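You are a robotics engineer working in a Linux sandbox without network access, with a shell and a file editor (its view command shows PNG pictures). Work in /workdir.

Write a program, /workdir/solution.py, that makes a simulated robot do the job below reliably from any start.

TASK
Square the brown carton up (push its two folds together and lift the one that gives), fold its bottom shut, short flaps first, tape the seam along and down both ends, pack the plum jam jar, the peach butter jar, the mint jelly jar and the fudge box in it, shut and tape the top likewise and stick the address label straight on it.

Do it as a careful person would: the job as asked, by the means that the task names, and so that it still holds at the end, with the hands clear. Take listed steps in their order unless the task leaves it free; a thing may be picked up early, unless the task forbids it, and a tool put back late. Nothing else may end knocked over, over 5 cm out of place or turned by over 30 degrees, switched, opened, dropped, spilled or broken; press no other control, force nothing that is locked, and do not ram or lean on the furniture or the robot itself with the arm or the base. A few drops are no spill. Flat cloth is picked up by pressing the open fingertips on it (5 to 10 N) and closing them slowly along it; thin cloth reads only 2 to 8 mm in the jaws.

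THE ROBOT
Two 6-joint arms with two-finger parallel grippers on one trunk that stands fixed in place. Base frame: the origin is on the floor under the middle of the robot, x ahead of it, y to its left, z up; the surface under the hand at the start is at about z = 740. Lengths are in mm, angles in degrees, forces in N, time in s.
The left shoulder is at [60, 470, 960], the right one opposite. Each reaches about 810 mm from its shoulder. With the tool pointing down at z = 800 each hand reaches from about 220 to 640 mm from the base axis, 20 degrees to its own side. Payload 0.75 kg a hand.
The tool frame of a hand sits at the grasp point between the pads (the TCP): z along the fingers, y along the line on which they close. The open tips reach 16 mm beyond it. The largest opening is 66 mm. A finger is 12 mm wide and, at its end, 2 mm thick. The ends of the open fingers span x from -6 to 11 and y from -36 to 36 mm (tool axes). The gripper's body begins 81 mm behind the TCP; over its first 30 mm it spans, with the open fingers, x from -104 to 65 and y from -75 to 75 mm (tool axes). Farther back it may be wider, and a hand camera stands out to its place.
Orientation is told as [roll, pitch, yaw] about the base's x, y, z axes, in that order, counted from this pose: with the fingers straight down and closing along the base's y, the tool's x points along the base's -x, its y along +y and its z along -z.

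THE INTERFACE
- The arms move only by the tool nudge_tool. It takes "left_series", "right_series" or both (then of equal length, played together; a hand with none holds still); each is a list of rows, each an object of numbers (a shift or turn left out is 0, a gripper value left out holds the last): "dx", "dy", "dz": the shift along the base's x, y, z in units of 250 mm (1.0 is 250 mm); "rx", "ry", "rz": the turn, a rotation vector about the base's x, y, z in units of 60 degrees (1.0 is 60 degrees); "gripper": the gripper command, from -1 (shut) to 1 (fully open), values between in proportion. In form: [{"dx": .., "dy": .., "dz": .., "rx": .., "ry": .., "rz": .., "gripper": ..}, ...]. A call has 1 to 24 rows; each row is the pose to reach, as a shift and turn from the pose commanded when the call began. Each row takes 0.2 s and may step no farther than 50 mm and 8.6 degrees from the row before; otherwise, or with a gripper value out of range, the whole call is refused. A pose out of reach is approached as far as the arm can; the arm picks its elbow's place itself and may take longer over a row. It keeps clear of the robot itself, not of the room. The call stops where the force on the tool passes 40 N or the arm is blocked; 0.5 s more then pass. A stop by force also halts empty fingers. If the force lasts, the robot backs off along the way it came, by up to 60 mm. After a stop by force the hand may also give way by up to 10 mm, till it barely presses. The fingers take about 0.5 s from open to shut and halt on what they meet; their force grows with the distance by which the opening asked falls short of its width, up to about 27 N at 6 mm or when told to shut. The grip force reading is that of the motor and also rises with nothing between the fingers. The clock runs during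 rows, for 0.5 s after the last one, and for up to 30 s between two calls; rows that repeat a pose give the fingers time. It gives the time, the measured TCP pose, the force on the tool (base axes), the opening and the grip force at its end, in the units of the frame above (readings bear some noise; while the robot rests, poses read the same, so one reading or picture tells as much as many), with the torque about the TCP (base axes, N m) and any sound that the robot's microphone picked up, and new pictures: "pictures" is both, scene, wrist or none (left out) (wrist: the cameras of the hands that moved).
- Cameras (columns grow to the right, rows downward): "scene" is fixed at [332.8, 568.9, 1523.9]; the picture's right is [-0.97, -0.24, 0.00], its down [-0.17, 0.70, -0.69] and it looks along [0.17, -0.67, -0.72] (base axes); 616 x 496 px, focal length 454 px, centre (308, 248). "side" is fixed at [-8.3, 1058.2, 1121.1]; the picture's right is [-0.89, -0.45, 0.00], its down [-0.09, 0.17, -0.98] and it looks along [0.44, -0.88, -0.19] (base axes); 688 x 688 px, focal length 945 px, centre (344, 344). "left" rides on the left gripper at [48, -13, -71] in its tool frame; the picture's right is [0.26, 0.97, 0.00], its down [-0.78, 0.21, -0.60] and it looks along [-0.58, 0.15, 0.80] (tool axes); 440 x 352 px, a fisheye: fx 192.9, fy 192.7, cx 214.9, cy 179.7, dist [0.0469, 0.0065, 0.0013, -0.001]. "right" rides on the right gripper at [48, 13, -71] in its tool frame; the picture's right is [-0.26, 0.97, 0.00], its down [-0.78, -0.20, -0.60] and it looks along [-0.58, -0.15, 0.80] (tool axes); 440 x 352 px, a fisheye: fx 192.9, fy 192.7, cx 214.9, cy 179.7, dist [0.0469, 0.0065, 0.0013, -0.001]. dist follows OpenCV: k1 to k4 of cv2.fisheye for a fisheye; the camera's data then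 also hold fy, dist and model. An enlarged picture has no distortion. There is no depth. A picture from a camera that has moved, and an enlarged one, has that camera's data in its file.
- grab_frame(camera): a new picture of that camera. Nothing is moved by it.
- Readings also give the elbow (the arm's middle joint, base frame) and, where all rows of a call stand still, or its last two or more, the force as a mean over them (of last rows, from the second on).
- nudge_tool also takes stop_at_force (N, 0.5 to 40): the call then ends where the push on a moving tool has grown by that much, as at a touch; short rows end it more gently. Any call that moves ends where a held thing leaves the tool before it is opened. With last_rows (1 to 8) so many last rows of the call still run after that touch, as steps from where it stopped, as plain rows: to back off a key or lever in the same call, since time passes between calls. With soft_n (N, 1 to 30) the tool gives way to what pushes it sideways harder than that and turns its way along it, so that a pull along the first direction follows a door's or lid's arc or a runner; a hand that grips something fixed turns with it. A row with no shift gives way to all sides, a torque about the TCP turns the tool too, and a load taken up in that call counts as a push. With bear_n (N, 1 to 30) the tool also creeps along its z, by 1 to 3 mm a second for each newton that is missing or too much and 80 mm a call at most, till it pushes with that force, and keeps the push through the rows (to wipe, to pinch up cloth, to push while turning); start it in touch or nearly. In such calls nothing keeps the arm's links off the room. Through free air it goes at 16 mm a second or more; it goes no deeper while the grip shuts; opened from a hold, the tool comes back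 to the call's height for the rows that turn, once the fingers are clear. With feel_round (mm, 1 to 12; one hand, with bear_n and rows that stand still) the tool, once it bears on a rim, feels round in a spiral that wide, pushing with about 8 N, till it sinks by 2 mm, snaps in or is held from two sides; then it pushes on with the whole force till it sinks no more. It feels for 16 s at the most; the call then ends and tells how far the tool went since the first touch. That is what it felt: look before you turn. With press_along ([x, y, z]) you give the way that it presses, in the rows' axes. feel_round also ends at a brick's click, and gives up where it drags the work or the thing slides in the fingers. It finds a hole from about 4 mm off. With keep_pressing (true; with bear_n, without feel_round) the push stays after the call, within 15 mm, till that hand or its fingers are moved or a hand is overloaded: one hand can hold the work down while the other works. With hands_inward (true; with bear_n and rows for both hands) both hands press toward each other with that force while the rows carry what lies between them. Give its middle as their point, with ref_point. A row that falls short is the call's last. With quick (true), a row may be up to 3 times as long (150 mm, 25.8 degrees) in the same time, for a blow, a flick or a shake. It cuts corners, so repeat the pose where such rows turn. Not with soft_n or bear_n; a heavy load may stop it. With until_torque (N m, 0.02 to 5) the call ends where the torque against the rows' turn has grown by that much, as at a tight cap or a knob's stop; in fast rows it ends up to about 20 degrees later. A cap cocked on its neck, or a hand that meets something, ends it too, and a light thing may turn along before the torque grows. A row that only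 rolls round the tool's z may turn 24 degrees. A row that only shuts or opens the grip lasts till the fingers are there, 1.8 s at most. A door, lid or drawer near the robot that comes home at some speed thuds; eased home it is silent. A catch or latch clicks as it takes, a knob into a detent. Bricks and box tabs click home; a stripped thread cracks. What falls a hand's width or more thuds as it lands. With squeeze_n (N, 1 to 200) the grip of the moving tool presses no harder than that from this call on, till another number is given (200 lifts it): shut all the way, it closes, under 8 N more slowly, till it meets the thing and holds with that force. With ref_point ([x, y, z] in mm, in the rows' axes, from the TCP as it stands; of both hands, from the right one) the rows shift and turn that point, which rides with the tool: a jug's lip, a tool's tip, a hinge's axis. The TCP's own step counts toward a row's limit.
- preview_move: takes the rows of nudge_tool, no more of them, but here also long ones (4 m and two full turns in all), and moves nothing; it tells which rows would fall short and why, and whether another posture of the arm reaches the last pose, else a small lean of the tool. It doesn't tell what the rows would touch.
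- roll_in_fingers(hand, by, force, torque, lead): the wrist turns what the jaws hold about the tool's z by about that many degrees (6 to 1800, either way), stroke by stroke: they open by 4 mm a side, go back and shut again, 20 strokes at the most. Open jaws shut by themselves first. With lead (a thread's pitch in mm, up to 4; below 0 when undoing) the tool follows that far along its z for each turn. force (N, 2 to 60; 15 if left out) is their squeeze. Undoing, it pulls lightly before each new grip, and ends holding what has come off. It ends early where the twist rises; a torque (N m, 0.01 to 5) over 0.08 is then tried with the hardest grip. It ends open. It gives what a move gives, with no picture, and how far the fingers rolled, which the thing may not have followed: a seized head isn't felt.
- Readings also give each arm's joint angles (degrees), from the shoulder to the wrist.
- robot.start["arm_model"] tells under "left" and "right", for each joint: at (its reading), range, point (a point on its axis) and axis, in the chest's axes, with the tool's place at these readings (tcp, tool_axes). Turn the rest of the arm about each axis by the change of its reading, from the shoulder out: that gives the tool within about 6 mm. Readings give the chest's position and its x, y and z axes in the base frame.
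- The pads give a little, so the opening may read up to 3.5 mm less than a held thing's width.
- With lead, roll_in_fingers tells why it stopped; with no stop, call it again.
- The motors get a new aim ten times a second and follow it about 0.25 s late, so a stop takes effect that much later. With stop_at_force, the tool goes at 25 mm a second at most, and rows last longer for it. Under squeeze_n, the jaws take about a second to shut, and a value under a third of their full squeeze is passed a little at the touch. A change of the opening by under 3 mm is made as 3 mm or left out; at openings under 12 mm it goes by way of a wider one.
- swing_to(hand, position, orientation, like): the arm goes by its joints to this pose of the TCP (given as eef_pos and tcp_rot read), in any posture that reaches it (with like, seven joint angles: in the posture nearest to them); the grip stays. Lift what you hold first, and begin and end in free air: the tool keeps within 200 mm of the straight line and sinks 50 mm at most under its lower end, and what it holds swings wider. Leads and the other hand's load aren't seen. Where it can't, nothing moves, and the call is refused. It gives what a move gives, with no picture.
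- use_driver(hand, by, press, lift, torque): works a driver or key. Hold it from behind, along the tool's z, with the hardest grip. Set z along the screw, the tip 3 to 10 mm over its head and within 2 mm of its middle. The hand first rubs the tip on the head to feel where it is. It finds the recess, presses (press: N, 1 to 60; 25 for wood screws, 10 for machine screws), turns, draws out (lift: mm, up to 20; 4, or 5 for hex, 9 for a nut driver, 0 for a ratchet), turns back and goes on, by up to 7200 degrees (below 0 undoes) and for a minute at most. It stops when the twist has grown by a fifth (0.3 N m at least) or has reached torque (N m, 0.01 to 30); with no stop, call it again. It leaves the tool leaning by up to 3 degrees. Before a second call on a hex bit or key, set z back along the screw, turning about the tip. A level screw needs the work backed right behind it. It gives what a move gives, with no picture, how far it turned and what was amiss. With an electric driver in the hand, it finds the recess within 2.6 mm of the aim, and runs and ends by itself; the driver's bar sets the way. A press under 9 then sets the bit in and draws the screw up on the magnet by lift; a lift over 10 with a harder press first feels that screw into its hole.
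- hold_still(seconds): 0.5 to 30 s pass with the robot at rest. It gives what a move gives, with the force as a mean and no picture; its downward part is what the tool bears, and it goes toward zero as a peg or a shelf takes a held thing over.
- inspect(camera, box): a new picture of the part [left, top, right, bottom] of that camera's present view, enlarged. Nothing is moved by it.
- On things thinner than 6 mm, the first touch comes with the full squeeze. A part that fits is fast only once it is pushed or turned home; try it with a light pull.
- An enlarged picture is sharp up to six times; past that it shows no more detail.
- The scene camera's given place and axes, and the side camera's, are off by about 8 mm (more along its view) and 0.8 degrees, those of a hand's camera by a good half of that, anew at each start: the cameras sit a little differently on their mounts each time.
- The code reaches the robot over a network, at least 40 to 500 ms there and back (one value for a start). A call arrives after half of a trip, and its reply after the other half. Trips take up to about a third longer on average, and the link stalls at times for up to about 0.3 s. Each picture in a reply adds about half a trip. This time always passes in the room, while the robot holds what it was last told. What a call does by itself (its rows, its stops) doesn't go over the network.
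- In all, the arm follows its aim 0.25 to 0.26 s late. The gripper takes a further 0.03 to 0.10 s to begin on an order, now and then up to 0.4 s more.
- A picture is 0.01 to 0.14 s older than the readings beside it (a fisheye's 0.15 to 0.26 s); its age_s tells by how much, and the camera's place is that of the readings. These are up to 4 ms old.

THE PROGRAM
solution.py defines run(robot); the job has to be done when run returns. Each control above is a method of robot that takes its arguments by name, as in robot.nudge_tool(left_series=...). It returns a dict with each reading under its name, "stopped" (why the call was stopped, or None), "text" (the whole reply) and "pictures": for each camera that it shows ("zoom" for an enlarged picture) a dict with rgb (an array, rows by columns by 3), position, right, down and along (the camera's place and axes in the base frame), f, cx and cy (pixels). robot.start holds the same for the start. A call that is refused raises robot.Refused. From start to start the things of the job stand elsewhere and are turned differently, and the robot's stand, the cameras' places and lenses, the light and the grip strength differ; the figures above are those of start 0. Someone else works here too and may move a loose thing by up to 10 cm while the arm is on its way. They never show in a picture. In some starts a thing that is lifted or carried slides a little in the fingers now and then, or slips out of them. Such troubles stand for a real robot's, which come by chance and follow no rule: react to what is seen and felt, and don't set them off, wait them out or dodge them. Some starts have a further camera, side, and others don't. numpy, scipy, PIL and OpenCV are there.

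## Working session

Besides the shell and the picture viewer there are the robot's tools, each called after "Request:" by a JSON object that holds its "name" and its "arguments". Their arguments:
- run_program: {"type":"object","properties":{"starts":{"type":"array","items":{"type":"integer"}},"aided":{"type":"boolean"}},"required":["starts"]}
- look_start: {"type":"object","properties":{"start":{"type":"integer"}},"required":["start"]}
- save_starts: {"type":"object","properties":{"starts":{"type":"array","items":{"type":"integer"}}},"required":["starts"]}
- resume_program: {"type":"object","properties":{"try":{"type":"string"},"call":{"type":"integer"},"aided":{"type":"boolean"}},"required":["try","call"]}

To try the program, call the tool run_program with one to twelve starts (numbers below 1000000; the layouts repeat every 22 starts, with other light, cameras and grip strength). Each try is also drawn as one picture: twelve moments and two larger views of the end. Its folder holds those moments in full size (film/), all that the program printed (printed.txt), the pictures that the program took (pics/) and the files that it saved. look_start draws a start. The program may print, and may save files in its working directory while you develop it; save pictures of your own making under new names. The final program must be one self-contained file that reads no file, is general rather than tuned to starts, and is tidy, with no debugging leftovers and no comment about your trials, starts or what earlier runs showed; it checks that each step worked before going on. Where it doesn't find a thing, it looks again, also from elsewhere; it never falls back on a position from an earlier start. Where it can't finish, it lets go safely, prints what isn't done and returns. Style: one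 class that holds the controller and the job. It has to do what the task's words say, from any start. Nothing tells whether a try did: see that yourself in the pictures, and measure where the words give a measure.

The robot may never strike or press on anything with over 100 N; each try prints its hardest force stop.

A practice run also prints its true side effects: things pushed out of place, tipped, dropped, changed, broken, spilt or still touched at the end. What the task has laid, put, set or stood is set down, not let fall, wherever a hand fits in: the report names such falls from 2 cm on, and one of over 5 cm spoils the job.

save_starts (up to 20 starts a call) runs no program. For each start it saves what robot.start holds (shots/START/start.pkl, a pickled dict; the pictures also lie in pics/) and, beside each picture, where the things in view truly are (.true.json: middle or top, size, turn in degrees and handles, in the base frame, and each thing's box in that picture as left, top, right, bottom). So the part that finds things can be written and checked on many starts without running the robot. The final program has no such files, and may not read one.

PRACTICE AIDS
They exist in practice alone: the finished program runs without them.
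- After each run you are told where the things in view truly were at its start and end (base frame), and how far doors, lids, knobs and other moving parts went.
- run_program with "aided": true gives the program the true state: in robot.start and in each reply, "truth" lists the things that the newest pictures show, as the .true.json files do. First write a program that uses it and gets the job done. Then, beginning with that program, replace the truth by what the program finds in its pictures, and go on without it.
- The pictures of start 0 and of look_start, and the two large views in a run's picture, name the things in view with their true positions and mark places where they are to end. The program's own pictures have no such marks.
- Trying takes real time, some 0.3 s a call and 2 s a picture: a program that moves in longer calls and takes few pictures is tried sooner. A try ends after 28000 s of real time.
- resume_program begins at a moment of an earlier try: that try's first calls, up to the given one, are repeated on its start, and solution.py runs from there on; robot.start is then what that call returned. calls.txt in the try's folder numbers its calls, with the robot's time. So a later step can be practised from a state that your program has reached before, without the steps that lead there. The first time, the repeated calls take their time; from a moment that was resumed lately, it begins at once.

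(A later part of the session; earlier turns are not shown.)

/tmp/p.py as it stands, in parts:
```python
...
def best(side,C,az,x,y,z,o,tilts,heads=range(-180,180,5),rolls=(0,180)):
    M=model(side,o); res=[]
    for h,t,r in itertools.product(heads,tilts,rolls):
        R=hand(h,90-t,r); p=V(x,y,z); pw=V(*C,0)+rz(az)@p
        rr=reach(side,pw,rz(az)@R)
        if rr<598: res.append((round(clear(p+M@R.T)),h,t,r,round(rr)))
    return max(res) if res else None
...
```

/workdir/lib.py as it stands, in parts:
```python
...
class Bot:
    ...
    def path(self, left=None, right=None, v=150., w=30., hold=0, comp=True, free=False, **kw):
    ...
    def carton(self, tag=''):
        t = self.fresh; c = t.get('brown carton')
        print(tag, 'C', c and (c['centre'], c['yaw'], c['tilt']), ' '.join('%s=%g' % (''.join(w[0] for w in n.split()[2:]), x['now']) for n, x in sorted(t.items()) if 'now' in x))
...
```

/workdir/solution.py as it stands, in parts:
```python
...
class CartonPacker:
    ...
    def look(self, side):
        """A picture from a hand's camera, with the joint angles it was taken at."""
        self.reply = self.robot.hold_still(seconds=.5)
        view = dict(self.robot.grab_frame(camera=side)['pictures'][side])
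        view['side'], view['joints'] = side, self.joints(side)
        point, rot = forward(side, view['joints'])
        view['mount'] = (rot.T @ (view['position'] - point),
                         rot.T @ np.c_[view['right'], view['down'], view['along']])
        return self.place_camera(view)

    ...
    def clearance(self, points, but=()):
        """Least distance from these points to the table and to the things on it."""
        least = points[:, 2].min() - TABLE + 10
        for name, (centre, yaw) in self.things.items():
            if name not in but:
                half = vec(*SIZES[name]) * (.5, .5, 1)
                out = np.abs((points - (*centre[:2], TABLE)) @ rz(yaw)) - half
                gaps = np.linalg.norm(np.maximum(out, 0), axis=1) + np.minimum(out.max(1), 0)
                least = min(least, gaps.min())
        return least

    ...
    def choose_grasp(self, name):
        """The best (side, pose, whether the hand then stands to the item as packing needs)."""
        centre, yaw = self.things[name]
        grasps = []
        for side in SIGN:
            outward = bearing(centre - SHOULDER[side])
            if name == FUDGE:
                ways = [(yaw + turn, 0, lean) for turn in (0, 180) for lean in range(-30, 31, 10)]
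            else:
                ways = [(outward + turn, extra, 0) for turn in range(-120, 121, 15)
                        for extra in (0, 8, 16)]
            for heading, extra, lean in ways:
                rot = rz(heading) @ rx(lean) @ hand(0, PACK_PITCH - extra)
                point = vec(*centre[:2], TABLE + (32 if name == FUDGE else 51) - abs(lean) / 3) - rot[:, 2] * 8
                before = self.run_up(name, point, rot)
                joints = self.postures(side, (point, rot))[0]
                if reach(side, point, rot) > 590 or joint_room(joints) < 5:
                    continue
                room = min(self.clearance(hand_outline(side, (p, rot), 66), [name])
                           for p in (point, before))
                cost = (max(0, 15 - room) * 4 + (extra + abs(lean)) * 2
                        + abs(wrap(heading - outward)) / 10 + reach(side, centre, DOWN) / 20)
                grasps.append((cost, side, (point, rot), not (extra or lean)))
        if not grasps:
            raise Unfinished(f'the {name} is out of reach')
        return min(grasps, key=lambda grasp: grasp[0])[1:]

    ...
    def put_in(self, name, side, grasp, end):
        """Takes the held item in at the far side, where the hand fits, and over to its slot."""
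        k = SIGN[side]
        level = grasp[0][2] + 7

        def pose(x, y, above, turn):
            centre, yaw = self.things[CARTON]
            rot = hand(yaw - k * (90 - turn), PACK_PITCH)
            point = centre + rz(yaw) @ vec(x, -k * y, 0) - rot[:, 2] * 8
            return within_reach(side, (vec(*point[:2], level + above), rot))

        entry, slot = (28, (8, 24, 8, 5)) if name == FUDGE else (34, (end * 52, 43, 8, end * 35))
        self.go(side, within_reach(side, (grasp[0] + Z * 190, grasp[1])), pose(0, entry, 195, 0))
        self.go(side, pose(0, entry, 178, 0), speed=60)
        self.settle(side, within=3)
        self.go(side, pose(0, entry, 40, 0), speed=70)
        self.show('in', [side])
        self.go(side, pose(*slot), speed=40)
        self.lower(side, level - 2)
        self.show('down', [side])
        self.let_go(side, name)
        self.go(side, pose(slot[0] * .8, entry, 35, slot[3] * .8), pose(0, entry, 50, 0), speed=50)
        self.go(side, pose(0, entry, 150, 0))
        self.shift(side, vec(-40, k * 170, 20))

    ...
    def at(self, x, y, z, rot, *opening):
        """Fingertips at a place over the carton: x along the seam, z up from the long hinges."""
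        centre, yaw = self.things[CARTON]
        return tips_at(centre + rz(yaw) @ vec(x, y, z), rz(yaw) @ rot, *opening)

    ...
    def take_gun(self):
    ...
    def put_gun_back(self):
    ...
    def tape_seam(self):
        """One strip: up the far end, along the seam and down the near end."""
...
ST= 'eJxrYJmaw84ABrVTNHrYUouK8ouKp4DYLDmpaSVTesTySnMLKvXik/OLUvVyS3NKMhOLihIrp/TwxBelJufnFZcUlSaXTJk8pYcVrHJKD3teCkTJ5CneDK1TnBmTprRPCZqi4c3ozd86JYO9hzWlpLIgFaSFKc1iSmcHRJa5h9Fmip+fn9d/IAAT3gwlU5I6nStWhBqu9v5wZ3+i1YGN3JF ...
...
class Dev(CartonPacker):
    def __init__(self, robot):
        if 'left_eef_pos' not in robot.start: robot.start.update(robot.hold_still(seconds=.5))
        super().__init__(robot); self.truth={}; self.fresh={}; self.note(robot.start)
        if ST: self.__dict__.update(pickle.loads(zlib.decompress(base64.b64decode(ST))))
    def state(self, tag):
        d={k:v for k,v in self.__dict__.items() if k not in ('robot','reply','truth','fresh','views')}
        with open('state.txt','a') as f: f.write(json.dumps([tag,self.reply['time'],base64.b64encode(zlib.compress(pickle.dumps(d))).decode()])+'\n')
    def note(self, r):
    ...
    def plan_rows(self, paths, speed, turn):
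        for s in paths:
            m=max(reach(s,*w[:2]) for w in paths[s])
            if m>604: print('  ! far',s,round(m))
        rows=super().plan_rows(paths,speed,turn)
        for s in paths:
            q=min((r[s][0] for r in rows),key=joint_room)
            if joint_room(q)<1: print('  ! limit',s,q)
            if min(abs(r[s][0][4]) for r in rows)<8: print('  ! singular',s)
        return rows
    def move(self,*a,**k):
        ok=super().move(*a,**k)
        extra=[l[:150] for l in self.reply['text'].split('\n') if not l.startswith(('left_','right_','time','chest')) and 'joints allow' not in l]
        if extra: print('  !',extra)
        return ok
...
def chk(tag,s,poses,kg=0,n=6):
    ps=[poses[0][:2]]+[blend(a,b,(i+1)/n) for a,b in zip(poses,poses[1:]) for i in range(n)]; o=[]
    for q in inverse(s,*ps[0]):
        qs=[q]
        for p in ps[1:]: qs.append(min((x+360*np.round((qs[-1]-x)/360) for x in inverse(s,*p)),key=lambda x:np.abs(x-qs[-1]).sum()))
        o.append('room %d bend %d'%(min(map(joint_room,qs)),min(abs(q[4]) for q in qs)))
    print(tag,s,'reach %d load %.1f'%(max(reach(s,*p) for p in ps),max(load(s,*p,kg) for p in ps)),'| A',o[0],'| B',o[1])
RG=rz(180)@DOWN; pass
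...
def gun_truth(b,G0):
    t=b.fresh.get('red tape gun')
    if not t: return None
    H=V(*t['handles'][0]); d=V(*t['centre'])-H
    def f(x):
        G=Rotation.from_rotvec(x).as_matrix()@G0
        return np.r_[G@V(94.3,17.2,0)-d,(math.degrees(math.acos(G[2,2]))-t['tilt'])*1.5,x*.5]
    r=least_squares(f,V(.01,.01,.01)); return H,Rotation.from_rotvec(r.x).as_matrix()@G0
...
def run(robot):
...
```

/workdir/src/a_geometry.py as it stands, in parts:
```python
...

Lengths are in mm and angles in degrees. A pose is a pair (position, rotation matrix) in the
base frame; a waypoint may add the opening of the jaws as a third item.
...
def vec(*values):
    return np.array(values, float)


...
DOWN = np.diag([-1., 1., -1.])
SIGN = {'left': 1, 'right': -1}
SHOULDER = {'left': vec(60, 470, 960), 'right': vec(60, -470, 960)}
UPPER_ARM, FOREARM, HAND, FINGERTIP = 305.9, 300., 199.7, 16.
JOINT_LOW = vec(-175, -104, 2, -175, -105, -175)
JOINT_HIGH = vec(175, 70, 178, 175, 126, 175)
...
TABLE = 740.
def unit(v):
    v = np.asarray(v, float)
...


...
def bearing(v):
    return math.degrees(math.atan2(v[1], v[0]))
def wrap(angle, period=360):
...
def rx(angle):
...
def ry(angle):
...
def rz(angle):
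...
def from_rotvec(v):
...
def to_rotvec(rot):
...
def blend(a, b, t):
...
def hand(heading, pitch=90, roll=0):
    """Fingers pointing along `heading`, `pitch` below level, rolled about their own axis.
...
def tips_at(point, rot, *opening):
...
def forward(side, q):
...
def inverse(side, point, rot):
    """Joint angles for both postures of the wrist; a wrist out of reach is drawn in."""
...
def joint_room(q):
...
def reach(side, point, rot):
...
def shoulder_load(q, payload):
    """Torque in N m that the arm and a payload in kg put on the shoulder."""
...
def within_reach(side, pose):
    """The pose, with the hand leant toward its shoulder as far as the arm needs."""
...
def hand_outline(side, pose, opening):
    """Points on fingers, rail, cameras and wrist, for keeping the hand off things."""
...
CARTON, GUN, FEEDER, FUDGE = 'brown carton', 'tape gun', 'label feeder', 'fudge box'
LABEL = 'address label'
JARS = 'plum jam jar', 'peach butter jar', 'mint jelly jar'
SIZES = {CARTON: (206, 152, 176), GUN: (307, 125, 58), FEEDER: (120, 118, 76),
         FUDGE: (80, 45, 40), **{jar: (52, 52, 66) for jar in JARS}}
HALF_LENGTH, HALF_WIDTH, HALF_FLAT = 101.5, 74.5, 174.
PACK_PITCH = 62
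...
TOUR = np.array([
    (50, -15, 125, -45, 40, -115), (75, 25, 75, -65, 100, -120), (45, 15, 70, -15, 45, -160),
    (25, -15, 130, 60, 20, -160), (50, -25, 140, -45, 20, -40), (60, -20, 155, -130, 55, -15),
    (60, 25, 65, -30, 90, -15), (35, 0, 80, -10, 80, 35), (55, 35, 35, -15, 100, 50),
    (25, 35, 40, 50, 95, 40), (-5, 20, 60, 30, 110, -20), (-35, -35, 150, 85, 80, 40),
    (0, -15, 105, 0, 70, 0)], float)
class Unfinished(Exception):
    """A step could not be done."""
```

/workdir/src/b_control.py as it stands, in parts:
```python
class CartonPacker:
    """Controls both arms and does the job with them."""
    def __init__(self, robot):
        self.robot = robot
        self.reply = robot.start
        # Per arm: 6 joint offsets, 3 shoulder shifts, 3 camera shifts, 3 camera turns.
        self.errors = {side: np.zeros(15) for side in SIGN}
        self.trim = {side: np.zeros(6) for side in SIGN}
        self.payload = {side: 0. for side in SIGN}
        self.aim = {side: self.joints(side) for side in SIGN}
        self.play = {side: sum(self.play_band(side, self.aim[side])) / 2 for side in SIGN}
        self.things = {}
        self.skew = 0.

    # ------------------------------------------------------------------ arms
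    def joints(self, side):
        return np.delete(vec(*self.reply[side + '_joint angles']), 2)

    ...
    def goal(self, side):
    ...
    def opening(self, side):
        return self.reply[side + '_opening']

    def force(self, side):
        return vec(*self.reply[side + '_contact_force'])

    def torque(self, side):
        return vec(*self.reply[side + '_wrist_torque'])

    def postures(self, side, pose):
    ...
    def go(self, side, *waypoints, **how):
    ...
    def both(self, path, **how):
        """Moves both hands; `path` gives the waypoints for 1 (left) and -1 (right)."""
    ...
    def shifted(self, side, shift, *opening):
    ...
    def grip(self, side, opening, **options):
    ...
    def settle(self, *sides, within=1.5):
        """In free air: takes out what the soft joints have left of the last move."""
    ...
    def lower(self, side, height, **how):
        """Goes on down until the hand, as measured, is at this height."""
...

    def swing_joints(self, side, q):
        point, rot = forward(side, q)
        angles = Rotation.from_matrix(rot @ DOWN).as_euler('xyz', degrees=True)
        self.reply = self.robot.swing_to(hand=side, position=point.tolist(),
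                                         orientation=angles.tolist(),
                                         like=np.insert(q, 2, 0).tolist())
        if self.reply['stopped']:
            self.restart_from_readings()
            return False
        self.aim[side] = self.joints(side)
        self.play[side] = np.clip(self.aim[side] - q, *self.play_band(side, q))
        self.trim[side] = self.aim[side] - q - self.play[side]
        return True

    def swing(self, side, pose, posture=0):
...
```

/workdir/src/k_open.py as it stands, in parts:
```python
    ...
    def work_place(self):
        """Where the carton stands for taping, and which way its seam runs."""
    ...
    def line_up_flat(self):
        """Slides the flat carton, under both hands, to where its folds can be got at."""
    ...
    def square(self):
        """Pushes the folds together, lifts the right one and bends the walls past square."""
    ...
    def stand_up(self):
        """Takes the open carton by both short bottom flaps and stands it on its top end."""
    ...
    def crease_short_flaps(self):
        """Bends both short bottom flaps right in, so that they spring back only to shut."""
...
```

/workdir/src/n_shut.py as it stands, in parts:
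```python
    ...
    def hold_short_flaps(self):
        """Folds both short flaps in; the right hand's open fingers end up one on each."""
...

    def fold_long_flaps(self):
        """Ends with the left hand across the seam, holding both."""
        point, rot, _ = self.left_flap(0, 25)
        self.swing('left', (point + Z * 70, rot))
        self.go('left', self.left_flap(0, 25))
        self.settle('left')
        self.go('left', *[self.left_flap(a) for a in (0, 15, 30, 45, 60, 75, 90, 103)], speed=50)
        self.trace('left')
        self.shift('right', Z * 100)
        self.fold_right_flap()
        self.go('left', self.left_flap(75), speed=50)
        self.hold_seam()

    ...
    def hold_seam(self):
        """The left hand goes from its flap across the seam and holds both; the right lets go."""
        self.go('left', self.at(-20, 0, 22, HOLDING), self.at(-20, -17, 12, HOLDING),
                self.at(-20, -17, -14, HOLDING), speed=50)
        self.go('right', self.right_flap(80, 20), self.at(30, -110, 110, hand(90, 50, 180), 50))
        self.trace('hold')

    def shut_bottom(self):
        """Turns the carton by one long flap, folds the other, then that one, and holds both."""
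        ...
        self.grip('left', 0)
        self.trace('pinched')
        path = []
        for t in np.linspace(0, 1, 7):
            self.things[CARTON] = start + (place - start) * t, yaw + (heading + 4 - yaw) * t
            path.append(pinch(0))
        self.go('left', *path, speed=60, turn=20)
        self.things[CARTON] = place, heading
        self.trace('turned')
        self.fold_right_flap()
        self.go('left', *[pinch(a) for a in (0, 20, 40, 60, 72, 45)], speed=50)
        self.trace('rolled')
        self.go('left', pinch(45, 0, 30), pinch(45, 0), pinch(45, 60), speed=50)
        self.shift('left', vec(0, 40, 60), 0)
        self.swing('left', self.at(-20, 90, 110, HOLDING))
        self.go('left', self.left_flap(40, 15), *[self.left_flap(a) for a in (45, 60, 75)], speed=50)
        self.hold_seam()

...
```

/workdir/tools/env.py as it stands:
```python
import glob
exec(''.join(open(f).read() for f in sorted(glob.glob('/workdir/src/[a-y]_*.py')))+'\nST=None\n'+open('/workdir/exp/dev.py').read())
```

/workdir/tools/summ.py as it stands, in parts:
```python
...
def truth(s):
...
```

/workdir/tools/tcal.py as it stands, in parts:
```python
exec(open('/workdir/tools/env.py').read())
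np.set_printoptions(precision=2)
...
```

```bash
cd /workdir && cat > src/m_pack.py <<'E'

    # ------------------------------------------------------------------ packing

    def clearance(self, points, but=()):
        """Least distance from these points to the table and to the things on it."""
        least = points[:, 2].min() - TABLE + 10
        for name, (centre, yaw) in self.things.items():
            if name not in but:
                half = vec(*SIZES[self.shape if name == CARTON else name]) * (.5, .5, 1)
                out = np.abs((points - (*centre[:2], TABLE)) @ rz(yaw)) - half
                gaps = np.linalg.norm(np.maximum(out, 0), axis=1) + np.minimum(out.max(1), 0)
                least = min(least, gaps.min())
        return least

    def grasp(self, name, heading, flatter, lean):
        """The pose that holds an item, and the one to come at it from.

        A jar is come at level, so that the fingers centre it, the box from above.
        """
        centre, yaw = self.things[name]
        box = name == FUDGE
        rot = rz(heading + box * wrap(yaw - heading, 180)) @ rx(lean) @ hand(0, PACK_PITCH - flatter)
        point = vec(*centre[:2], TABLE + (32 if box else 51) - abs(lean) / 3) - rot[:, 2] * 8
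        return (point, rot), (point - 45 * unit(rot[:, 2] * (1, 1, box)), rot)

    def choose_grasp(self, name):
        """The arm, and the heading, flatness and lean of its hand, that suit an item best."""
        centre, yaw = self.things[name]
        grasps = []
        for side in SIGN:
            outward = bearing(centre - SHOULDER[side])
            if name == FUDGE:
                ways = [(yaw + turn, 0, lean) for turn in (0, 180) for lean in range(-30, 31, 10)]
            else:
                ways = [(outward + turn, flatter, 0) for turn in range(-120, 121, 15)
                        for flatter in (0, 8, 16)]
            for way in ways:
                poses = self.grasp(name, *way)
                if reach(side, *poses[0]) > 590 or joint_room(self.postures(side, poses[0])[0]) < 5:
                    continue
                room = min(self.clearance(hand_outline(side, pose, 66), [name]) for pose in poses)
                cost = (max(0, 15 - room) * 4 + (way[1] + abs(way[2])) * 2
                        + abs(wrap(way[0] - outward)) / 10 + reach(side, centre, DOWN) / 20)
                grasps.append((cost, side, way))
        if not grasps:
            raise Unfinished(f'the {name} is out of reach')
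        return min(grasps)[1:]

    def holds(self, side, name):
        return abs(self.opening(side) - SIZES[name][1]) < 7

    def pick(self, name):
        """Takes an item up. Gives the arm, its pose at the grasp, and whether that suits packing."""
        for _ in range(5):
            side, way = self.choose_grasp(name)
            point, rot = self.grasp(name, *way)[1]
            self.swing(side, within_reach(side, (point + Z * 130, rot)))
            self.grip(side, 66)
            if not self.still_there(name, side):
                continue
            self.go(side, within_reach(side, self.grasp(name, *way)[1]))
            self.settle(side)
            if self.still_there(name, side):
                grasp = self.grasp(name, *way)[0]
                self.go(side, grasp, speed=60)
                self.grip(side, 0, squeeze_n=10 if name == FUDGE else 200)
                self.payload[side] = .05 if name == FUDGE else .2
                self.go(side, within_reach(side, self.shifted(side, Z * 20)), speed=60)
                self.trace('picked', name, way)
                if self.holds(side, name):
                    return side, grasp, not any(way[1:])
                self.let_go(side, 66)
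            self.go(side, within_reach(side, self.shifted(side, Z * 130)))
        raise Unfinished(f'the {name} could not be picked up')

    def let_go(self, side, opening):
        self.grip(side, opening, squeeze_n=200)
        self.payload[side] = 0

    def in_lane(self, centre):
        """Whether an item here would be in the way of the work on the carton."""
        flat = self.things[CARTON][0]
        turning = self.shape == 'flat' and abs(self.things[CARTON][1]) > 35
        return (centre[0] < 605 and abs(centre[1] - self.work_place()[0][1]) < 290
                or turning and np.linalg.norm((centre - flat)[:2]) < 255)

    def free_spot(self, name, side):
        """A bare place aside, handy for this arm and near the item."""
        centre = self.things[name][0]
        spots = [vec(x, y * SIGN[side], centre[2])
                 for x in range(420, 641, 20) for y in range(200, 561, 20)]
        return min(spots, key=lambda spot: (
            1000 * (self.in_lane(spot) or not self.is_bare(spot))
            + 10 * max(0, 85 - self.clearance(vec(*spot[:2], TABLE + 30)[None] + Z * 0, [name], True))
            + 5 * max(0, np.linalg.norm((spot - SHOULDER[side])[:2]) - 560)
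            + np.linalg.norm(spot - centre) / 5))

    def set_aside(self, name, side, grasp):
        """Carries the held item to a free spot."""
        point, rot = grasp
        spot = self.free_spot(name, side)
        turn = wrap(bearing(spot - SHOULDER[side]) - bearing(rot[:, 2]))
        turned = rz(turn) @ rot
        target = vec(*spot[:2], point[2]) - turned[:, 2] * (8, 8, 0)
        self.go(side, within_reach(side, (point + Z * 95, rot)), (target + Z * 95, turned),
                (target + Z * 15, turned))
        self.lower(side, point[2] - 1)
        self.trace('aside', name, spot)
        self.things[name] = spot, self.things[name][1] + turn
        self.let_go(side, 66)
        self.go(side, within_reach(side, self.shifted(side, Z * 130)))

    def clear_lane(self):
        for name in ITEMS:
            if self.in_lane(self.things[name][0]):
                self.set_aside(name, *self.pick(name)[:2])

    def put_in(self, name, side, grasp, end):
        """Takes the held item in at the far side, where the hand fits, and over to its slot."""
        k = SIGN[side]
        level = grasp[0][2] + 7

        def pose(x, y, above, turn):
            centre, yaw = self.things[CARTON]
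            rot = hand(yaw - k * (90 - turn), PACK_PITCH)
            point = centre + rz(yaw) @ vec(x, -k * y, 0) - rot[:, 2] * 8
            return within_reach(side, (vec(*point[:2], level + above), rot))

        entry, slot = (28, (8, 24, 8, 5)) if name == FUDGE else (34, (end * 52, 43, 8, end * 35))
        self.go(side, within_reach(side, (grasp[0] + Z * 190, grasp[1])), pose(0, entry, 195, 0))
        self.go(side, pose(0, entry, 178, 0), speed=60)
        self.settle(side, within=3)
        self.go(side, pose(0, entry, 40, 0), speed=70)
        self.trace('in')
        self.go(side, pose(*slot), speed=40)
        self.lower(side, level - 2)
        self.trace('down')
        self.let_go(side, SIZES[name][1] + 8)
        self.go(side, pose(slot[0] * .8, entry, 35, slot[3] * .8), pose(0, entry, 50, 0), speed=50)
        self.go(side, pose(0, entry, 150, 0))
        self.shift(side, vec(-40, k * 170, 20), 66)
        del self.things[name]

    def pack(self):
        ends = {side: [1, -1] for side in SIGN}
        for name in ITEMS:
            self.find_carton('open')
            side, grasp, ready = self.pick(name)
            if not ready:
                self.set_aside(name, side, grasp)
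                side, grasp, ready = self.pick(name)
            self.put_in(name, side, grasp, 0 if name == FUDGE else ends[side].pop())
E
python3 - <<'P'
s=open('/workdir/src/m_pack.py').read()
s=s.replace('''        """Least distance from these points to the table and to the things on it."""
        least = points[:, 2].min() - TABLE + 10
''','''        """Least distance from these points to the things on the table."""
        least = math.inf
''')
s=s.replace("self.clearance(vec(*spot[:2], TABLE + 30)[None] + Z * 0, [name], True)","self.clearance(vec(*spot[:2], TABLE)[None], [name])")
s=s.replace('''                room = min(self.clearance(hand_outline(side, pose, 66), [name]) for pose in poses)
''','''                outline = np.vstack([hand_outline(side, pose, 66) for pose in poses])
                room = min(self.clearance(outline, [name]), outline[:, 2].min() - TABLE + 10)
''')
open('/workdir/src/m_pack.py','w').write(s)
s=open('/workdir/src/a_geometry.py').read()
s=s.replace('''SIZES = {CARTON: (206, 152, 176), GUN: (307, 125, 58), FEEDER: (120, 118, 76),
         FUDGE: (80, 45, 40), **{jar: (52, 52, 66) for jar in JARS}}''','''ITEMS = *JARS, FUDGE
SIZES = {'flat': (244, 348, 12), 'tube': (244, 230, 152), 'standing': (206, 152, 245),
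         'inverted': (206, 152, 174), 'open': (206, 152, 174), 'shut': (206, 152, 103),
         GUN: (307, 125, 58), FEEDER: (120, 118, 76), LABEL: (76, 114, 76),
         FUDGE: (80, 45, 40), **{jar: (52, 52, 66) for jar in JARS}}''')
open('/workdir/src/a_geometry.py','w').write(s)
s=open('/workdir/src/b_control.py').read()
s=s.replace("        self.skew = 0.\n","        self.shape, self.skew = 'flat', 0.\n")
open('/workdir/src/b_control.py','w').write(s)
s=open('/workdir/src/n_shut.py').read()
s=s.replace("""        self.trace('turned')
""","""        self.trace('turned')
        self.find_carton('standing', 'right')
""")
s=s.replace("""        self.trace('hold')
""","""        self.trace('hold')
        self.find_carton('inverted' if self.shape == 'standing' else 'shut', 'right')
""")
s=s.replace("""    def fold_long_flaps(self):
        \"\"\"Ends with the left hand across the seam, holding both.\"\"\"
""","""    def shut_top(self):
        \"\"\"Ends with the left hand across the seam, holding both long flaps.\"\"\"
        self.hold_short_flaps()
""")
open('/workdir/src/n_shut.py','w').write(s)
P
cat > src/p_label.py <<'E'

    # ------------------------------------------------------------------ labelling

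    def label_pinch(self, heading, up=0, back=0):
        """The left hand on the corner of the label that stands out from the feeder."""
        centre, yaw = self.things[LABEL]
        axes = rz(yaw + 90)
        point = centre + axes @ (vec(-49, 22, up) - rz(heading) @ X * back)
        return tips_at(point, axes @ hand(heading, 15, -90))

    def take_label(self):
        def room(heading):
            poses = [self.label_pinch(heading, 0, back) for back in (0, 45)]
            wrists = [point - rot[:, 2] * HAND for point, rot in poses]
            return min(min(wrist[0] for wrist in wrists) - 240, 0) - abs(heading + 70)

        heading = max(range(-100, -44, 10), key=room)
        above = self.label_pinch(heading, 110, 60)
        posture = int(np.argmax([joint_room(q)
                                 for q in self.postures('left', self.label_pinch(heading))]))
        self.swing('left', above, posture)
        self.go('left', self.label_pinch(heading, 0, 45) + (24,))
        self.settle('left')
        self.still_there(LABEL, 'left')
        self.go('left', self.label_pinch(heading), speed=30)
        self.grip('left', 0)
        self.trace('label', heading, posture)
        axes = rz(self.things[LABEL][1] + 90)
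        self.go('left', *[self.shifted('left', axes @ shift)
                          for shift in ((0, 0, 15), (-20, 0, 40), (-60, 0, 80))], speed=30)
        return heading

    def stick_label(self):
        """Lays the label on the left top flap, along the seam, and presses it on."""
        heading = self.take_label()

        def laid(z, pitch, droop):
            return self.at(-49, 51, z, ry(-droop) @ hand(heading, pitch, -90))

        def dab(x, y, z):
            return self.at(x, y, z, hand(90, 60), 50)

        self.swing('right', dab(0, -60, 150)[:2])
        self.go('left', self.shifted('left', Z * 50), laid(90, 8, 15))
        self.settle('left')
        self.look('left')
        self.go('left', laid(40, 8, 15), laid(25, 8, 12), laid(14, 12, 5), laid(7, 15, 0), speed=30)
        self.go('right', dab(22, 22, 30))
        self.go('right', dab(22, 22, -6), speed=40)
        self.trace('pressed')
        self.grip('left', 14)
        self.shift('left', -50 * self.goal('left')[1][:, 2] * (1, 1, 0), speed=30)
        self.shift('left', vec(0, 60, 100), 66)
        for x, y in ((22, 57), (22, 5), (-22, 5), (-22, 30), (-22, 57)):
            self.go('right', self.shifted('right', Z * 26), dab(x, y, 20), dab(x, y, -6), speed=70)
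        self.shift('right', vec(0, -80, 120), 66)
E
cat > src/j_find.py <<'E'

    # ------------------------------------------------------------------ finding things

    def watch(self, *sides):
        """Pictures of the carton from above the near corners of the table."""
        for side in sides:
            k = SIGN[side]
            self.swing(side, (vec(260, k * 205 + self.things[CARTON][0][1] / 2, 1040), hand(-k * 55)))
        self.move(**{side: [self.shifted(side, 0, 66)] for side in sides})
        return [self.look(side) for side in sides]

    def survey(self):
        views = []
        for side in SIGN:
            self.swing_joints(side, TOUR[-1])
        for side in SIGN:
            for joints in TOUR:
                self.swing_joints(side, joints)
                views.append(self.look(side))
        self.calibrate(views)
        self.find_all(views)
E
cat > src/x_job.py <<'E'

    # ------------------------------------------------------------------ the job

    def open_carton(self):
        self.line_up_flat()
        self.square()
        self.find_carton('tube')

    def make_bottom(self):
        self.stand_up()
        self.things[CARTON] = self.work_place()[0], -90
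        self.find_carton('standing')
        self.crease_short_flaps()
        self.find_carton('standing')

    def tape(self):
        self.take_gun()
        self.tape_seam()
        self.put_gun_back()
        self.find_carton(self.shape)

    def top(self):
        self.find_carton('open')
        self.shut_top()

    def label(self):
        self.stick_label()
        self.find_carton('shut')

    def steps(self):
        return [('survey', self.survey), ('lane', self.clear_lane), ('open', self.open_carton),
                ('stand', self.make_bottom), ('bottom', self.shut_bottom), ('tape1', self.tape),
                ('flip', self.flip), ('pack', self.pack), ('top', self.top), ('tape2', self.tape),
                ('label', self.label)]
E
cat > exp/dev.py <<'E'

import pickle, base64, json, time, zlib, traceback
np.set_printoptions(precision=1, suppress=True, linewidth=170)
V=vec; K=tuple(SIGN.items()); TN={GUN:'red tape gun'}
class Tap:
    def __init__(s,r,b): s.r,s.b=r,b
    def __getattr__(s,n):
        f=getattr(s.r,n)
        if n in('start','Refused'): return f
        def g(**k):
            o=f(**k)
            if o.get('pictures'): s.b.note(o)
            return o
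        return g
def log(*a):
    with open('log.txt','a') as f: print(' '.join(' '.join(map(str,a)).split()),file=f)
class Dev(CartonPacker):
    SKIP=('robot','reply','truth','fresh','views','saved')
    def __init__(self, robot):
        if 'left_eef_pos' not in robot.start: robot.start.update(robot.hold_still(seconds=.5))
        self.truth={}; self.fresh={}; self.saved=[]; self.step=''
        super().__init__(Tap(robot,self)); self.note(robot.start)
        if ST: self.__dict__.update(pickle.loads(zlib.decompress(base64.b64decode(ST))))
    def state(self, tag):
        d={k:v for k,v in self.__dict__.items() if k not in self.SKIP}
        with open('state.txt','a') as f: f.write(json.dumps([tag,self.reply['time'],base64.b64encode(zlib.compress(pickle.dumps(d))).decode()])+'\n')
    def note(self, r):
        t=r.get('truth') or []
        if isinstance(t,dict): t=t['things']
        self.fresh={x['name']:x for x in t}; self.truth.update(self.fresh)
    def look(self,side):
        v=super().look(side); self.saved.append(dict(v,truth=dict(self.fresh),step=self.step,time=self.reply['time'],opening=self.opening(side),other=self.joints('left' if side=='right' else 'right'),things=dict(self.things),by=traceback.extract_stack()[-2].name)); return v
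    def plan_rows(self, paths, speed, turn):
        for s in paths:
            m=max(reach(s,*w[:2]) for w in paths[s])
            if m>604: log('  ! far',s,round(m))
        rows=super().plan_rows(paths,speed,turn)
        for s in paths:
            q=min((r[s][0] for r in rows),key=joint_room)
            if joint_room(q)<1: log('  ! limit',s,q)
            if min(abs(r[s][0][4]) for r in rows)<8: log('  ! singular',s)
        return rows
    def extra(self):
        x=[l[:110] for l in self.reply['text'].split('\n') if l and not l.startswith(('left_','right_','time','chest')) and 'joints allow' not in l]
        if x: log('  !',[f.name+':%d'%f.lineno for f in traceback.extract_stack() if f.name not in('go','move','both','shift','grip','extra','swing','swing_joints','run_steps')][-1],x)
    def move(self,*a,**k):
        ok=super().move(*a,**k); self.extra(); return ok
    def swing_joints(self,*a):
        ok=super().swing_joints(*a)
        if not ok: self.extra()
        return ok
    def trace(self, *tag):
        log(*tag,*['| %s e%s F%s o%.0f'%(s[0],np.round(self.pose(s)[0]-self.goal(s)[0]).astype(int),np.round(self.force(s)).astype(int),self.opening(s)) for s in SIGN])
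    def snap(self, cam): return self.robot.grab_frame(camera=cam)
    def zoom(self, cam, p, half):
        c=self.cams.get(cam)
        if not c: return
        d=np.asarray(p,float)-c['position']; z=d@c['along']
        u=c['cx']+c['f']*(d@c['right'])/z; v=c['cy']+c['f']*(d@c['down'])/z; h=c['f']*half/z; H,W=2*c['cy'],2*c['cx']; hw=h*W/H
        return self.robot.inspect(camera=cam,box=[int(max(0,u-hw)),int(max(0,v-h)),int(min(W,u+hw)),int(min(H,v+h))])
    def angles(self,t): return ' '.join('%s=%g'%(''.join(w[0] for w in n.split()[2:]),x['now']) for n,x in sorted(t.items()) if 'now' in x)
    def run_steps(self,first=None,last=None):
        if not ST: self.cams={c:{k:v for k,v in p.items() if k!='rgb'} for c,p in self.robot.start['pictures'].items() if c in('scene','side')}
        st=self.steps(); names=[n for n,_ in st]
        try:
            for n,f in st[names.index(first or names[0]):names.index(last or names[-1])+1]:
                self.step=n; log('==',n,round(self.reply['time'])); f(); self.state(n)
            print('through',n,round(self.reply['time']))
        except Exception as e:
            print('FAILED in',self.step,repr(e)[:200]); log(traceback.format_exc())
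        finally: pickle.dump(dict(views=self.saved,errors=self.errors),open('views.pkl','wb'))
def carton_truth(t,shape,near):
    f=t[CARTON]; c=V(*f['centre']); a=f['yaw']+90
    if shape=='flat': return V(*c[:2],TABLE)+rz(a)@V(0,-72,0),wrap(a)
    if shape=='tube': return V(*c[:2],TABLE),wrap(a)
    up=shape in('open','shut'); c=c+rz(a)@X*(-74.5 if up else 74.5)
    return V(*c[:2],840 if up else 911),near+wrap(a-90-near,180)
class Aided(Dev):
    def is_bare(self,spot): return True
    def take(self,t,n):
        x=t.get(TN.get(n,n))
        if x: self.things[n]=V(*x['centre']),x['yaw']
        return x
    def find_all(self,views):
        for n in ITEMS+(GUN,FEEDER,LABEL): self.take(self.truth,n)
        self.things[CARTON]=carton_truth(self.truth,'flat',0)
    def still_there(self,n,side):
        old=self.things[n][0]; self.look(side)
        if not self.take(self.fresh,n): self.snap('scene'); self.take(self.fresh,n)
        d=np.linalg.norm(self.things[n][0]-old)
        if d>12: log('MOVED',n,old,self.things[n][0])
        return d<12
    def find_carton(self,shape,*sides):
        n=len(self.saved); self.watch(*(sides or SIGN)); t={}
        for v in self.saved[n:]: t.update(v['truth']); v['shape']=shape
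        self.shape=shape; self.things[CARTON]=carton_truth(t,shape,self.things[CARTON][1])
        for m in ITEMS+(GUN,FEEDER):
            if m in self.things: self.take(t,m)
        c,a=self.things[CARTON]; log('C',shape,c,a,'tilt',t[CARTON]['tilt'],self.angles(t),*[m[:4]+str(np.round(rz(-a)@(V(*t[m]['centre'])-c)).astype(int))+str(t[m]['tilt'] or '') for m in ITEMS+(LABEL,) if m in t and np.linalg.norm(V(*t[m]['centre'])-c)<130])
        w=[x['now'] if 'left' in m or 'right' in m else 180-x['now'] for m,x in t.items() if m.endswith('wall')]
        self.skew=90-np.mean(w)
        if shape=='tube' and abs(self.skew)>30: raise Unfinished('not squared')
        if shape!='flat' and shape!='tube' and abs(t[CARTON]['tilt']-90)>12: raise Unfinished('tilted')
        return self.things[CARTON]
    def measure_gun(b):
        p,R=b.pose('right'); G=R@b.gun_grip[1].T; c=p+G@(V(150,0,0)-b.gun_grip[0]); b.look('right'); g=gun_truth(b.fresh,G)
        for cam in b.cams:
            if not g: b.zoom(cam,c,130); g=gun_truth(b.fresh,G)
        gr=g[1].T@(p-g[0]); a=to_rotvec(g[1].T@R@RG.T); log('  grip',gr,a); b.saved[-1]['gun']=g
        b.gun_grip=V(gr[0],0,gr[2]),ry(a[1])@RG
    def tape_report(b,l):
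        W=rz(b.things[CARTON][1]); log(l,'t%.2f'%(b.torque('right')@W[:,1]),'e',np.round(W.T@(b.pose('right')[0]-b.goal('right')[0])),'F%.0f'%b.force('right')[2])
RG=rz(180)@DOWN
def gun_truth(t,G0):
    t=t.get('red tape gun')
    if not t or 'handles' not in t: return None
    H=V(*t['handles'][0]); d=V(*t['centre'])-H
    def f(x):
        G=Rotation.from_rotvec(x).as_matrix()@G0
        return np.r_[G@V(94.3,17.2,0)-d,(math.degrees(math.acos(G[2,2]))-t['tilt'])*1.5,x*.5]
    r=least_squares(f,V(.01,.01,.01)); return H,Rotation.from_rotvec(r.x).as_matrix()@G0
def chk(tag,s,poses,kg=0,n=6):
    ps=[poses[0][:2]]+[blend(a,b,(i+1)/n) for a,b in zip(poses,poses[1:]) for i in range(n)]; o=[]
    for q in inverse(s,*ps[0]):
        qs=[q]
        for p in ps[1:]: qs.append(min((x+360*np.round((qs[-1]-x)/360) for x in inverse(s,*p)),key=lambda x:np.abs(x-qs[-1]).sum()))
        o.append('room %d bend %d'%(min(map(joint_room,qs)),min(abs(q[4]) for q in qs)))
    print(tag,s,'reach %d load %.1f'%(max(reach(s,*p) for p in ps),max(shoulder_load(inverse(s,*p)[0],kg) for p in ps)),'| A',o[0],'| B',o[1])
E
cat > mk <<'E'
#!/bin/bash
# usage: ./mk CLASS [first [last [run start tag]]]   builds a dev solution.py; prints the call number to resume from
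cd /workdir; cat src/[a-y]_*.py > solution.py
python3 - "$@" >> solution.py <<'P'
import json,sys,glob
a=sys.argv[1:]+['']*6; st=None
if a[3]:
    d='/workdir/runs/%03d_start%s'%(int(a[3]),a[4])
    tag,t,st=[x for x in map(json.loads,open(d+'/state.txt')) if str(x[0])==a[5]][-1]
    n=[l.split()[0] for l in open(d+'/calls.txt') if l.split()[0].isdigit() and float(l.split()[1])<=t+.051][-1]
    print('resume',d,n,file=sys.stderr)
print('\nST=',repr(st)); print(open('/workdir/exp/dev.py').read())
print(open(a[0]).read() if a[0].endswith('.py') else 'def run(robot): %s(robot).run_steps(%r,%r)'%tuple(a[:3]))
P
python3 -c "import ast;ast.parse(open('/workdir/solution.py').read())"
E
sed -i 's/self.show(/self.trace(/' src/*.py
cat > tools/dry.py <<'E'
# kinematic dry run of the whole job on a layout: ideal robot, ideal world
import sys,os; sys.path.insert(0,'/workdir/tools')
exec(open('/workdir/tools/env.py').read()); from summ import truth
os.chdir('/tmp')
class Dry(Aided):
    def __init__(s,n):
        s.truth={}; s.fresh={}; s.saved=[]; s.cams={}
        for m in range(n%22,40,22): s.truth.update(truth(m))
        s.truth.setdefault('red tape gun',dict(centre=[439,s.truth[CARTON]['centre'][1]-345,769],yaw=6))
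        if FEEDER not in s.truth: s.truth[FEEDER]=dict(centre=[420,s.truth[CARTON]['centre'][1]+298,777],yaw=-90)
        f=s.truth[FEEDER]; s.truth[LABEL]=dict(centre=V(*f['centre'][:2],815)+rz(f['yaw']+90)@V(-26,0,0),yaw=f['yaw'])
        s.reply={'stopped':None,'text':'','time':0}
        for a in SIGN: s.reply.update({a+'_joint angles':np.insert(TOUR[-1],2,0),a+'_opening':50,a+'_contact_force':[0]*3,a+'_wrist_torque':[0]*3})
        r=s.reply; CartonPacker.__init__(s,type('R',(),dict(start=r))()); s.notes=[]; s.nflat=0
    def where(s): return [f.name for f in traceback.extract_stack() if f.name not in('go','move','both','shift','grip','swing','swing_joints','where','check','roll','settle','lower')][-1]
    def check(s,a,q,extra=''):
        w=[]
        if joint_room(q)<2: w.append('limit%d'%np.argmin(np.minimum(q-JOINT_LOW,JOINT_HIGH-q)))
        if abs(q[4])<8: w.append('singular')
        if shoulder_load(q,s.payload[a])>13: w.append('load')
        p,R=forward(a,q); wr=p-R[:,2]*HAND
        if np.linalg.norm(wr-SHOULDER[a])>602: w.append('far')
        o=hand_outline(a,(p,R),30)
        if ((o[:,0]<190)&(o[:,2]<845)).any(): w.append('platform')
        if np.linalg.norm((wr-SHOULDER[a])[:2])<170: w.append('base')
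        for n in (GUN,FEEDER)+ITEMS:
            if n in s.things and not (n==GUN and (s.payload[a]>.3 or 'gun' in s.where())) and not (n in ITEMS and s.where() in('pick','put_in','set_aside','let_go')) and not (n==FEEDER and s.where()=='take_label'):
                if s.clearance(o,[m for m in s.things if m!=n])<2: w.append('hit '+n[:6])
        for x in w:
            x='%s/%s:%s'%(s.where(),a[0],x)
            if x not in s.notes: s.notes.append(x)
    def setq(s,a,q): s.aim[a]=q; s.reply[a+'_joint angles']=np.insert(q,2,0)
    def move(s,speed=150.,turn=35.,hold=0,options=None,**paths):
        rows=CartonPacker.plan_rows(s,paths,max(speed,100),35)
        for r in rows:
            for a in paths: s.check(a,r[a][0]); s.setq(a,r[a][0])
        return True
    def swing_joints(s,a,q): s.check(a,q); s.setq(a,q); return True
    def look(s,a): pass
    def calibrate(s,v): pass
    def holds(s,a,n): return True
    def still_there(s,n,a): return True
    def measure_gun(s): s.gun_grip=V(44,0,-3),ry(-6)@RG
    def trace(s,*t):
        if t[0] in('aside','label'): s.notes.append(' '.join(str(x)[:14] for x in t))
        if t[0]=='picked' and any(t[2][1:]): s.notes.append('awkward '+t[1][:4])
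    def tape_report(s,l): pass
    def find_carton(s,shape,*sides):
        s.watch(*(sides or SIGN)); s.shape=shape; c,a=s.things[CARTON]; lo,hi=s.gap()
        if shape=='flat':
            s.nflat+=1
            if s.nflat>1: c,a=V(435,min(max(0,lo+225),hi-225) if hi-lo>450 else (lo+hi)/2,TABLE),0
        if shape=='tube': c=c+Y*(72-np.clip(c[1]+72-min(max(0,lo+125),hi-235),70,145)); s.skew=12
        if shape not in('flat','tube'): c=V(*c[:2],840 if shape in('open','shut') else 911)
        s.things[CARTON]=c,a; return c,a
for n in map(int,sys.argv[1:] or range(22)):
    b=Dry(n)
    try:
        for _,f in b.steps(): f()
    except Unfinished as e: b.notes.append(repr(e))
    print(n,'gap %d'%(b.gap()[1]-b.gap()[0]),'; '.join(b.notes))
E
time python3 tools/dry.py 2>&1 | cut -c1-420
```

```text
0 gap 415 survey/l:base; survey/r:base; square/l:hit label ; square/r:hit tape g; stand_up/r:far; stand_up/l:far; stand_up/l:limit4; stand_up/r:limit4; shut_bottom/l:limit5; awkward peac; set_aside/l:singular; set_aside/l:hit label ; aside peach butter j [600. 380. 773; let_go/l:singular; let_go/l:hit label ; label -90 0
1 gap 518 survey/l:base; survey/r:base; aside plum jam jar [600. 320. 773; stand_up/r:far; stand_up/l:far; stand_up/l:limit4; stand_up/r:limit4; shut_bottom/l:limit5; label -70 0
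2 gap 518 survey/l:base; survey/r:base; square/r:hit tape g; stand_up/r:far; stand_up/l:limit4; stand_up/l:far; stand_up/r:limit4; shut_bottom/l:limit5; tape_seam/r:singular; put_gun_back/r:singular; awkward fudg; set_aside/r:singular; aside fudge box [ 600. -400.  ; let_go/r:singular; tape_seam/r:load; label -70 0
3 gap 527 survey/l:base; survey/r:base; square/r:hit tape g; stand_up/r:far; stand_up/l:limit4; stand_up/l:far; stand_up/r:limit4; shut_bottom/l:limit5; tape_seam/r:singular; put_gun_back/r:singular; pick/r:singular; tape_seam/r:load; label -100 0
4 gap 524 survey/l:base; survey/r:base; square/l:hit label ; stand_up/l:far; stand_up/r:limit4; stand_up/r:far; stand_up/l:limit4; label -70 0; take_label/l:base; stick_label/l:base
5 gap 518 survey/l:base; survey/r:base; square/l:hit peach ; stand_up/r:far; stand_up/l:limit4; stand_up/l:far; stand_up/r:limit4; shut_bottom/l:limit5; tape_seam/r:singular; put_gun_back/r:singular; tape_seam/r:load; label -70 0
6 gap 518 survey/l:base; survey/r:base; aside mint jelly jar [ 620. -480.  ; square/r:hit tape g; stand_up/r:far; stand_up/l:limit4; stand_up/l:far; stand_up/r:limit4; shut_bottom/l:limit5; tape_seam/r:singular; put_gun_back/r:singular; pick/l:base; pick/l:platform; put_in/l:base; pick/r:singular; tape_seam/r:load; label -80 0
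7 gap 518 survey/l:base; survey/r:base; pick/l:platform; set_aside/l:singular; aside peach butter j [420. 480. 773; let_go/l:singular; stand_up/r:far; stand_up/l:far; stand_up/l:limit4; stand_up/r:limit4; shut_bottom/l:limit5; label -80 0
8 gap 452 survey/l:base; survey/r:base; square/l:hit label ; square/r:hit tape g; stand_up/r:far; stand_up/l:limit4; stand_up/l:far; stand_up/r:limit4; shut_bottom/l:limit5; tape_seam/r:singular; put_gun_back/r:singular; awkward fudg; aside fudge box [ 620. -460.  ; tape_seam/r:load; label -70 0
9 gap 488 survey/l:base; survey/r:base; aside peach butter j [620. 440. 773; stand_up/l:far; stand_up/l:limit4; stand_up/r:limit4; stand_up/r:far; pick/l:singular; awkward fudg; aside fudge box [ 620. -460.  ; label -70 1
10 gap 517 survey/l:base; survey/r:base; aside plum jam jar [540. 340. 773; aside peach butter j [580. 460. 773; square/r:hit tape g; stand_up/r:far; stand_up/l:limit4; stand_up/l:far; stand_up/r:limit4; shut_bottom/l:limit5; tape_seam/r:singular; put_gun_back/r:singular; awkward mint; aside mint jelly jar [ 600. -360.  ; tape_seam/r:load; label -70 0
11 gap 422 survey/l:base; survey/r:base; square/l:hit label ; square/r:hit tape g; stand_up/r:far; stand_up/l:far; stand_up/l:limit4; stand_up/r:limit4; shut_bottom/l:limit5; pick/l:singular; pick/r:singular; awkward fudg; aside fudge box [ 600. -420.  ; tape_seam/l:hit label ; label -80 0; take_label/l:base; stick_label/l:base; stick_label/l:hit label 
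12 gap 543 survey/l:base; survey/r:base; square/l:hit label ; stand_up/l:far; stand_up/r:limit4; stand_up/r:far; stand_up/l:limit4; awkward plum; set_aside/r:singular; aside plum jam jar [ 420. -520.  ; pick/r:singular; awkward peac; aside peach butter j [580. 280. 773; awkward mint; aside mint jelly jar [ 420. -520.  ; label -70 0; take_label/l:base; stick_label/l:base
13 gap 518 survey/l:base; survey/r:base; square/r:hit tape g; stand_up/r:far; stand_up/l:limit4; stand_up/l:far; stand_up/r:limit4; shut_bottom/l:limit5; tape_seam/r:singular; put_gun_back/r:singular; tape_seam/r:load; label -80 0
14 gap 427 survey/l:base; survey/r:base; aside plum jam jar [500. 360. 773; set_aside/r:singular; aside fudge box [ 480. -460.  ; let_go/r:singular; line_up_flat/l:hit label ; square/l:hit label ; square/r:hit tape g; stand_up/l:far; stand_up/r:limit4; stand_up/r:far; stand_up/l:limit4; pick/r:singular; tape_seam/l:hit label ; label -100 0; take_label/l:base; stick_label/l:base; stick_label/l:hit label 
15 gap 526 survey/l:base; survey/r:base; aside plum jam jar [560. 280. 773; square/l:hit label ; stand_up/l:far; stand_up/r:limit4; stand_up/r:far; stand_up/l:limit4; awkward peac; set_aside/r:singular; aside peach butter j [ 600. -560.  ; let_go/r:singular; pick/r:platform; tape_seam/l:hit label ; label -90 0; take_label/l:base; stick_label/l:base; stick_label/l:hit label 
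16 gap 570 survey/l:base; survey/r:base; pick/l:singular; set_aside/l:singular; aside peach butter j [420. 520. 773; let_go/l:singular; stand_up/r:far; stand_up/l:limit4; stand_up/l:far; stand_up/r:limit4; shut_bottom/l:limit5; tape_seam/r:singular; put_gun_back/r:singular; tape_seam/r:load; label -70 0
17 gap 513 survey/l:base; survey/r:base; set_aside/l:singular; aside peach butter j [500. 440. 773; let_go/l:singular; square/l:hit label ; stand_up/l:far; stand_up/r:limit4; stand_up/r:far; stand_up/l:limit4; pick/l:singular; label -70 0
18 gap 462 survey/l:base; survey/r:base; stand_up/r:limit5; stand_up/l:far; stand_up/r:limit4; stand_up/r:far; stand_up/l:limit4; flip/l:hit label ; pick/l:singular; pick/r:singular; tape_seam/l:hit label ; label -70 0
19 gap 493 survey/l:base; survey/r:base; aside peach butter j [580. 340. 773; square/r:hit tape g; stand_up/r:far; stand_up/l:limit4; stand_up/l:far; stand_up/r:limit4; shut_bottom/l:limit5; tape_seam/r:singular; put_gun_back/r:singular; awkward fudg; set_aside/r:singular; aside fudge box [ 420. -380.  ; let_go/r:singular; tape_seam/r:load; label -70 0
20 gap 428 survey/l:base; survey/r:base; aside plum jam jar [600. 420. 773; set_aside/l:singular; aside peach butter j [480. 460. 773; let_go/l:singular; square/l:hit label ; square/r:hit tape g; stand_up/r:far; stand_up/l:limit4; stand_up/l:far; stand_up/r:limit4; pick/l:singular; awkward mint; set_aside/r:singular; aside mint jelly jar [ 600. -400.  ; let_go/r:singular; tape_seam/l:hit label ; label -70 0; take_lab
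21 gap 518 survey/l:base; survey/r:base; square/r:hit tape g; stand_up/r:far; stand_up/l:limit4; stand_up/l:far; stand_up/r:limit4; shut_bottom/l:limit5; tape_seam/r:singular; put_gun_back/r:singular; awkward plum; set_aside/l:singular; set_aside/l:hit label ; aside plum jam jar [540. 380. 773; let_go/l:hit label ; pick/r:singular; awkward fudg; aside fudge box [ 600. -360.  ; tape_seam/r:load; label -80 0
real	0m21.988s
user	0m21.560s
sys	0m0.201s
```

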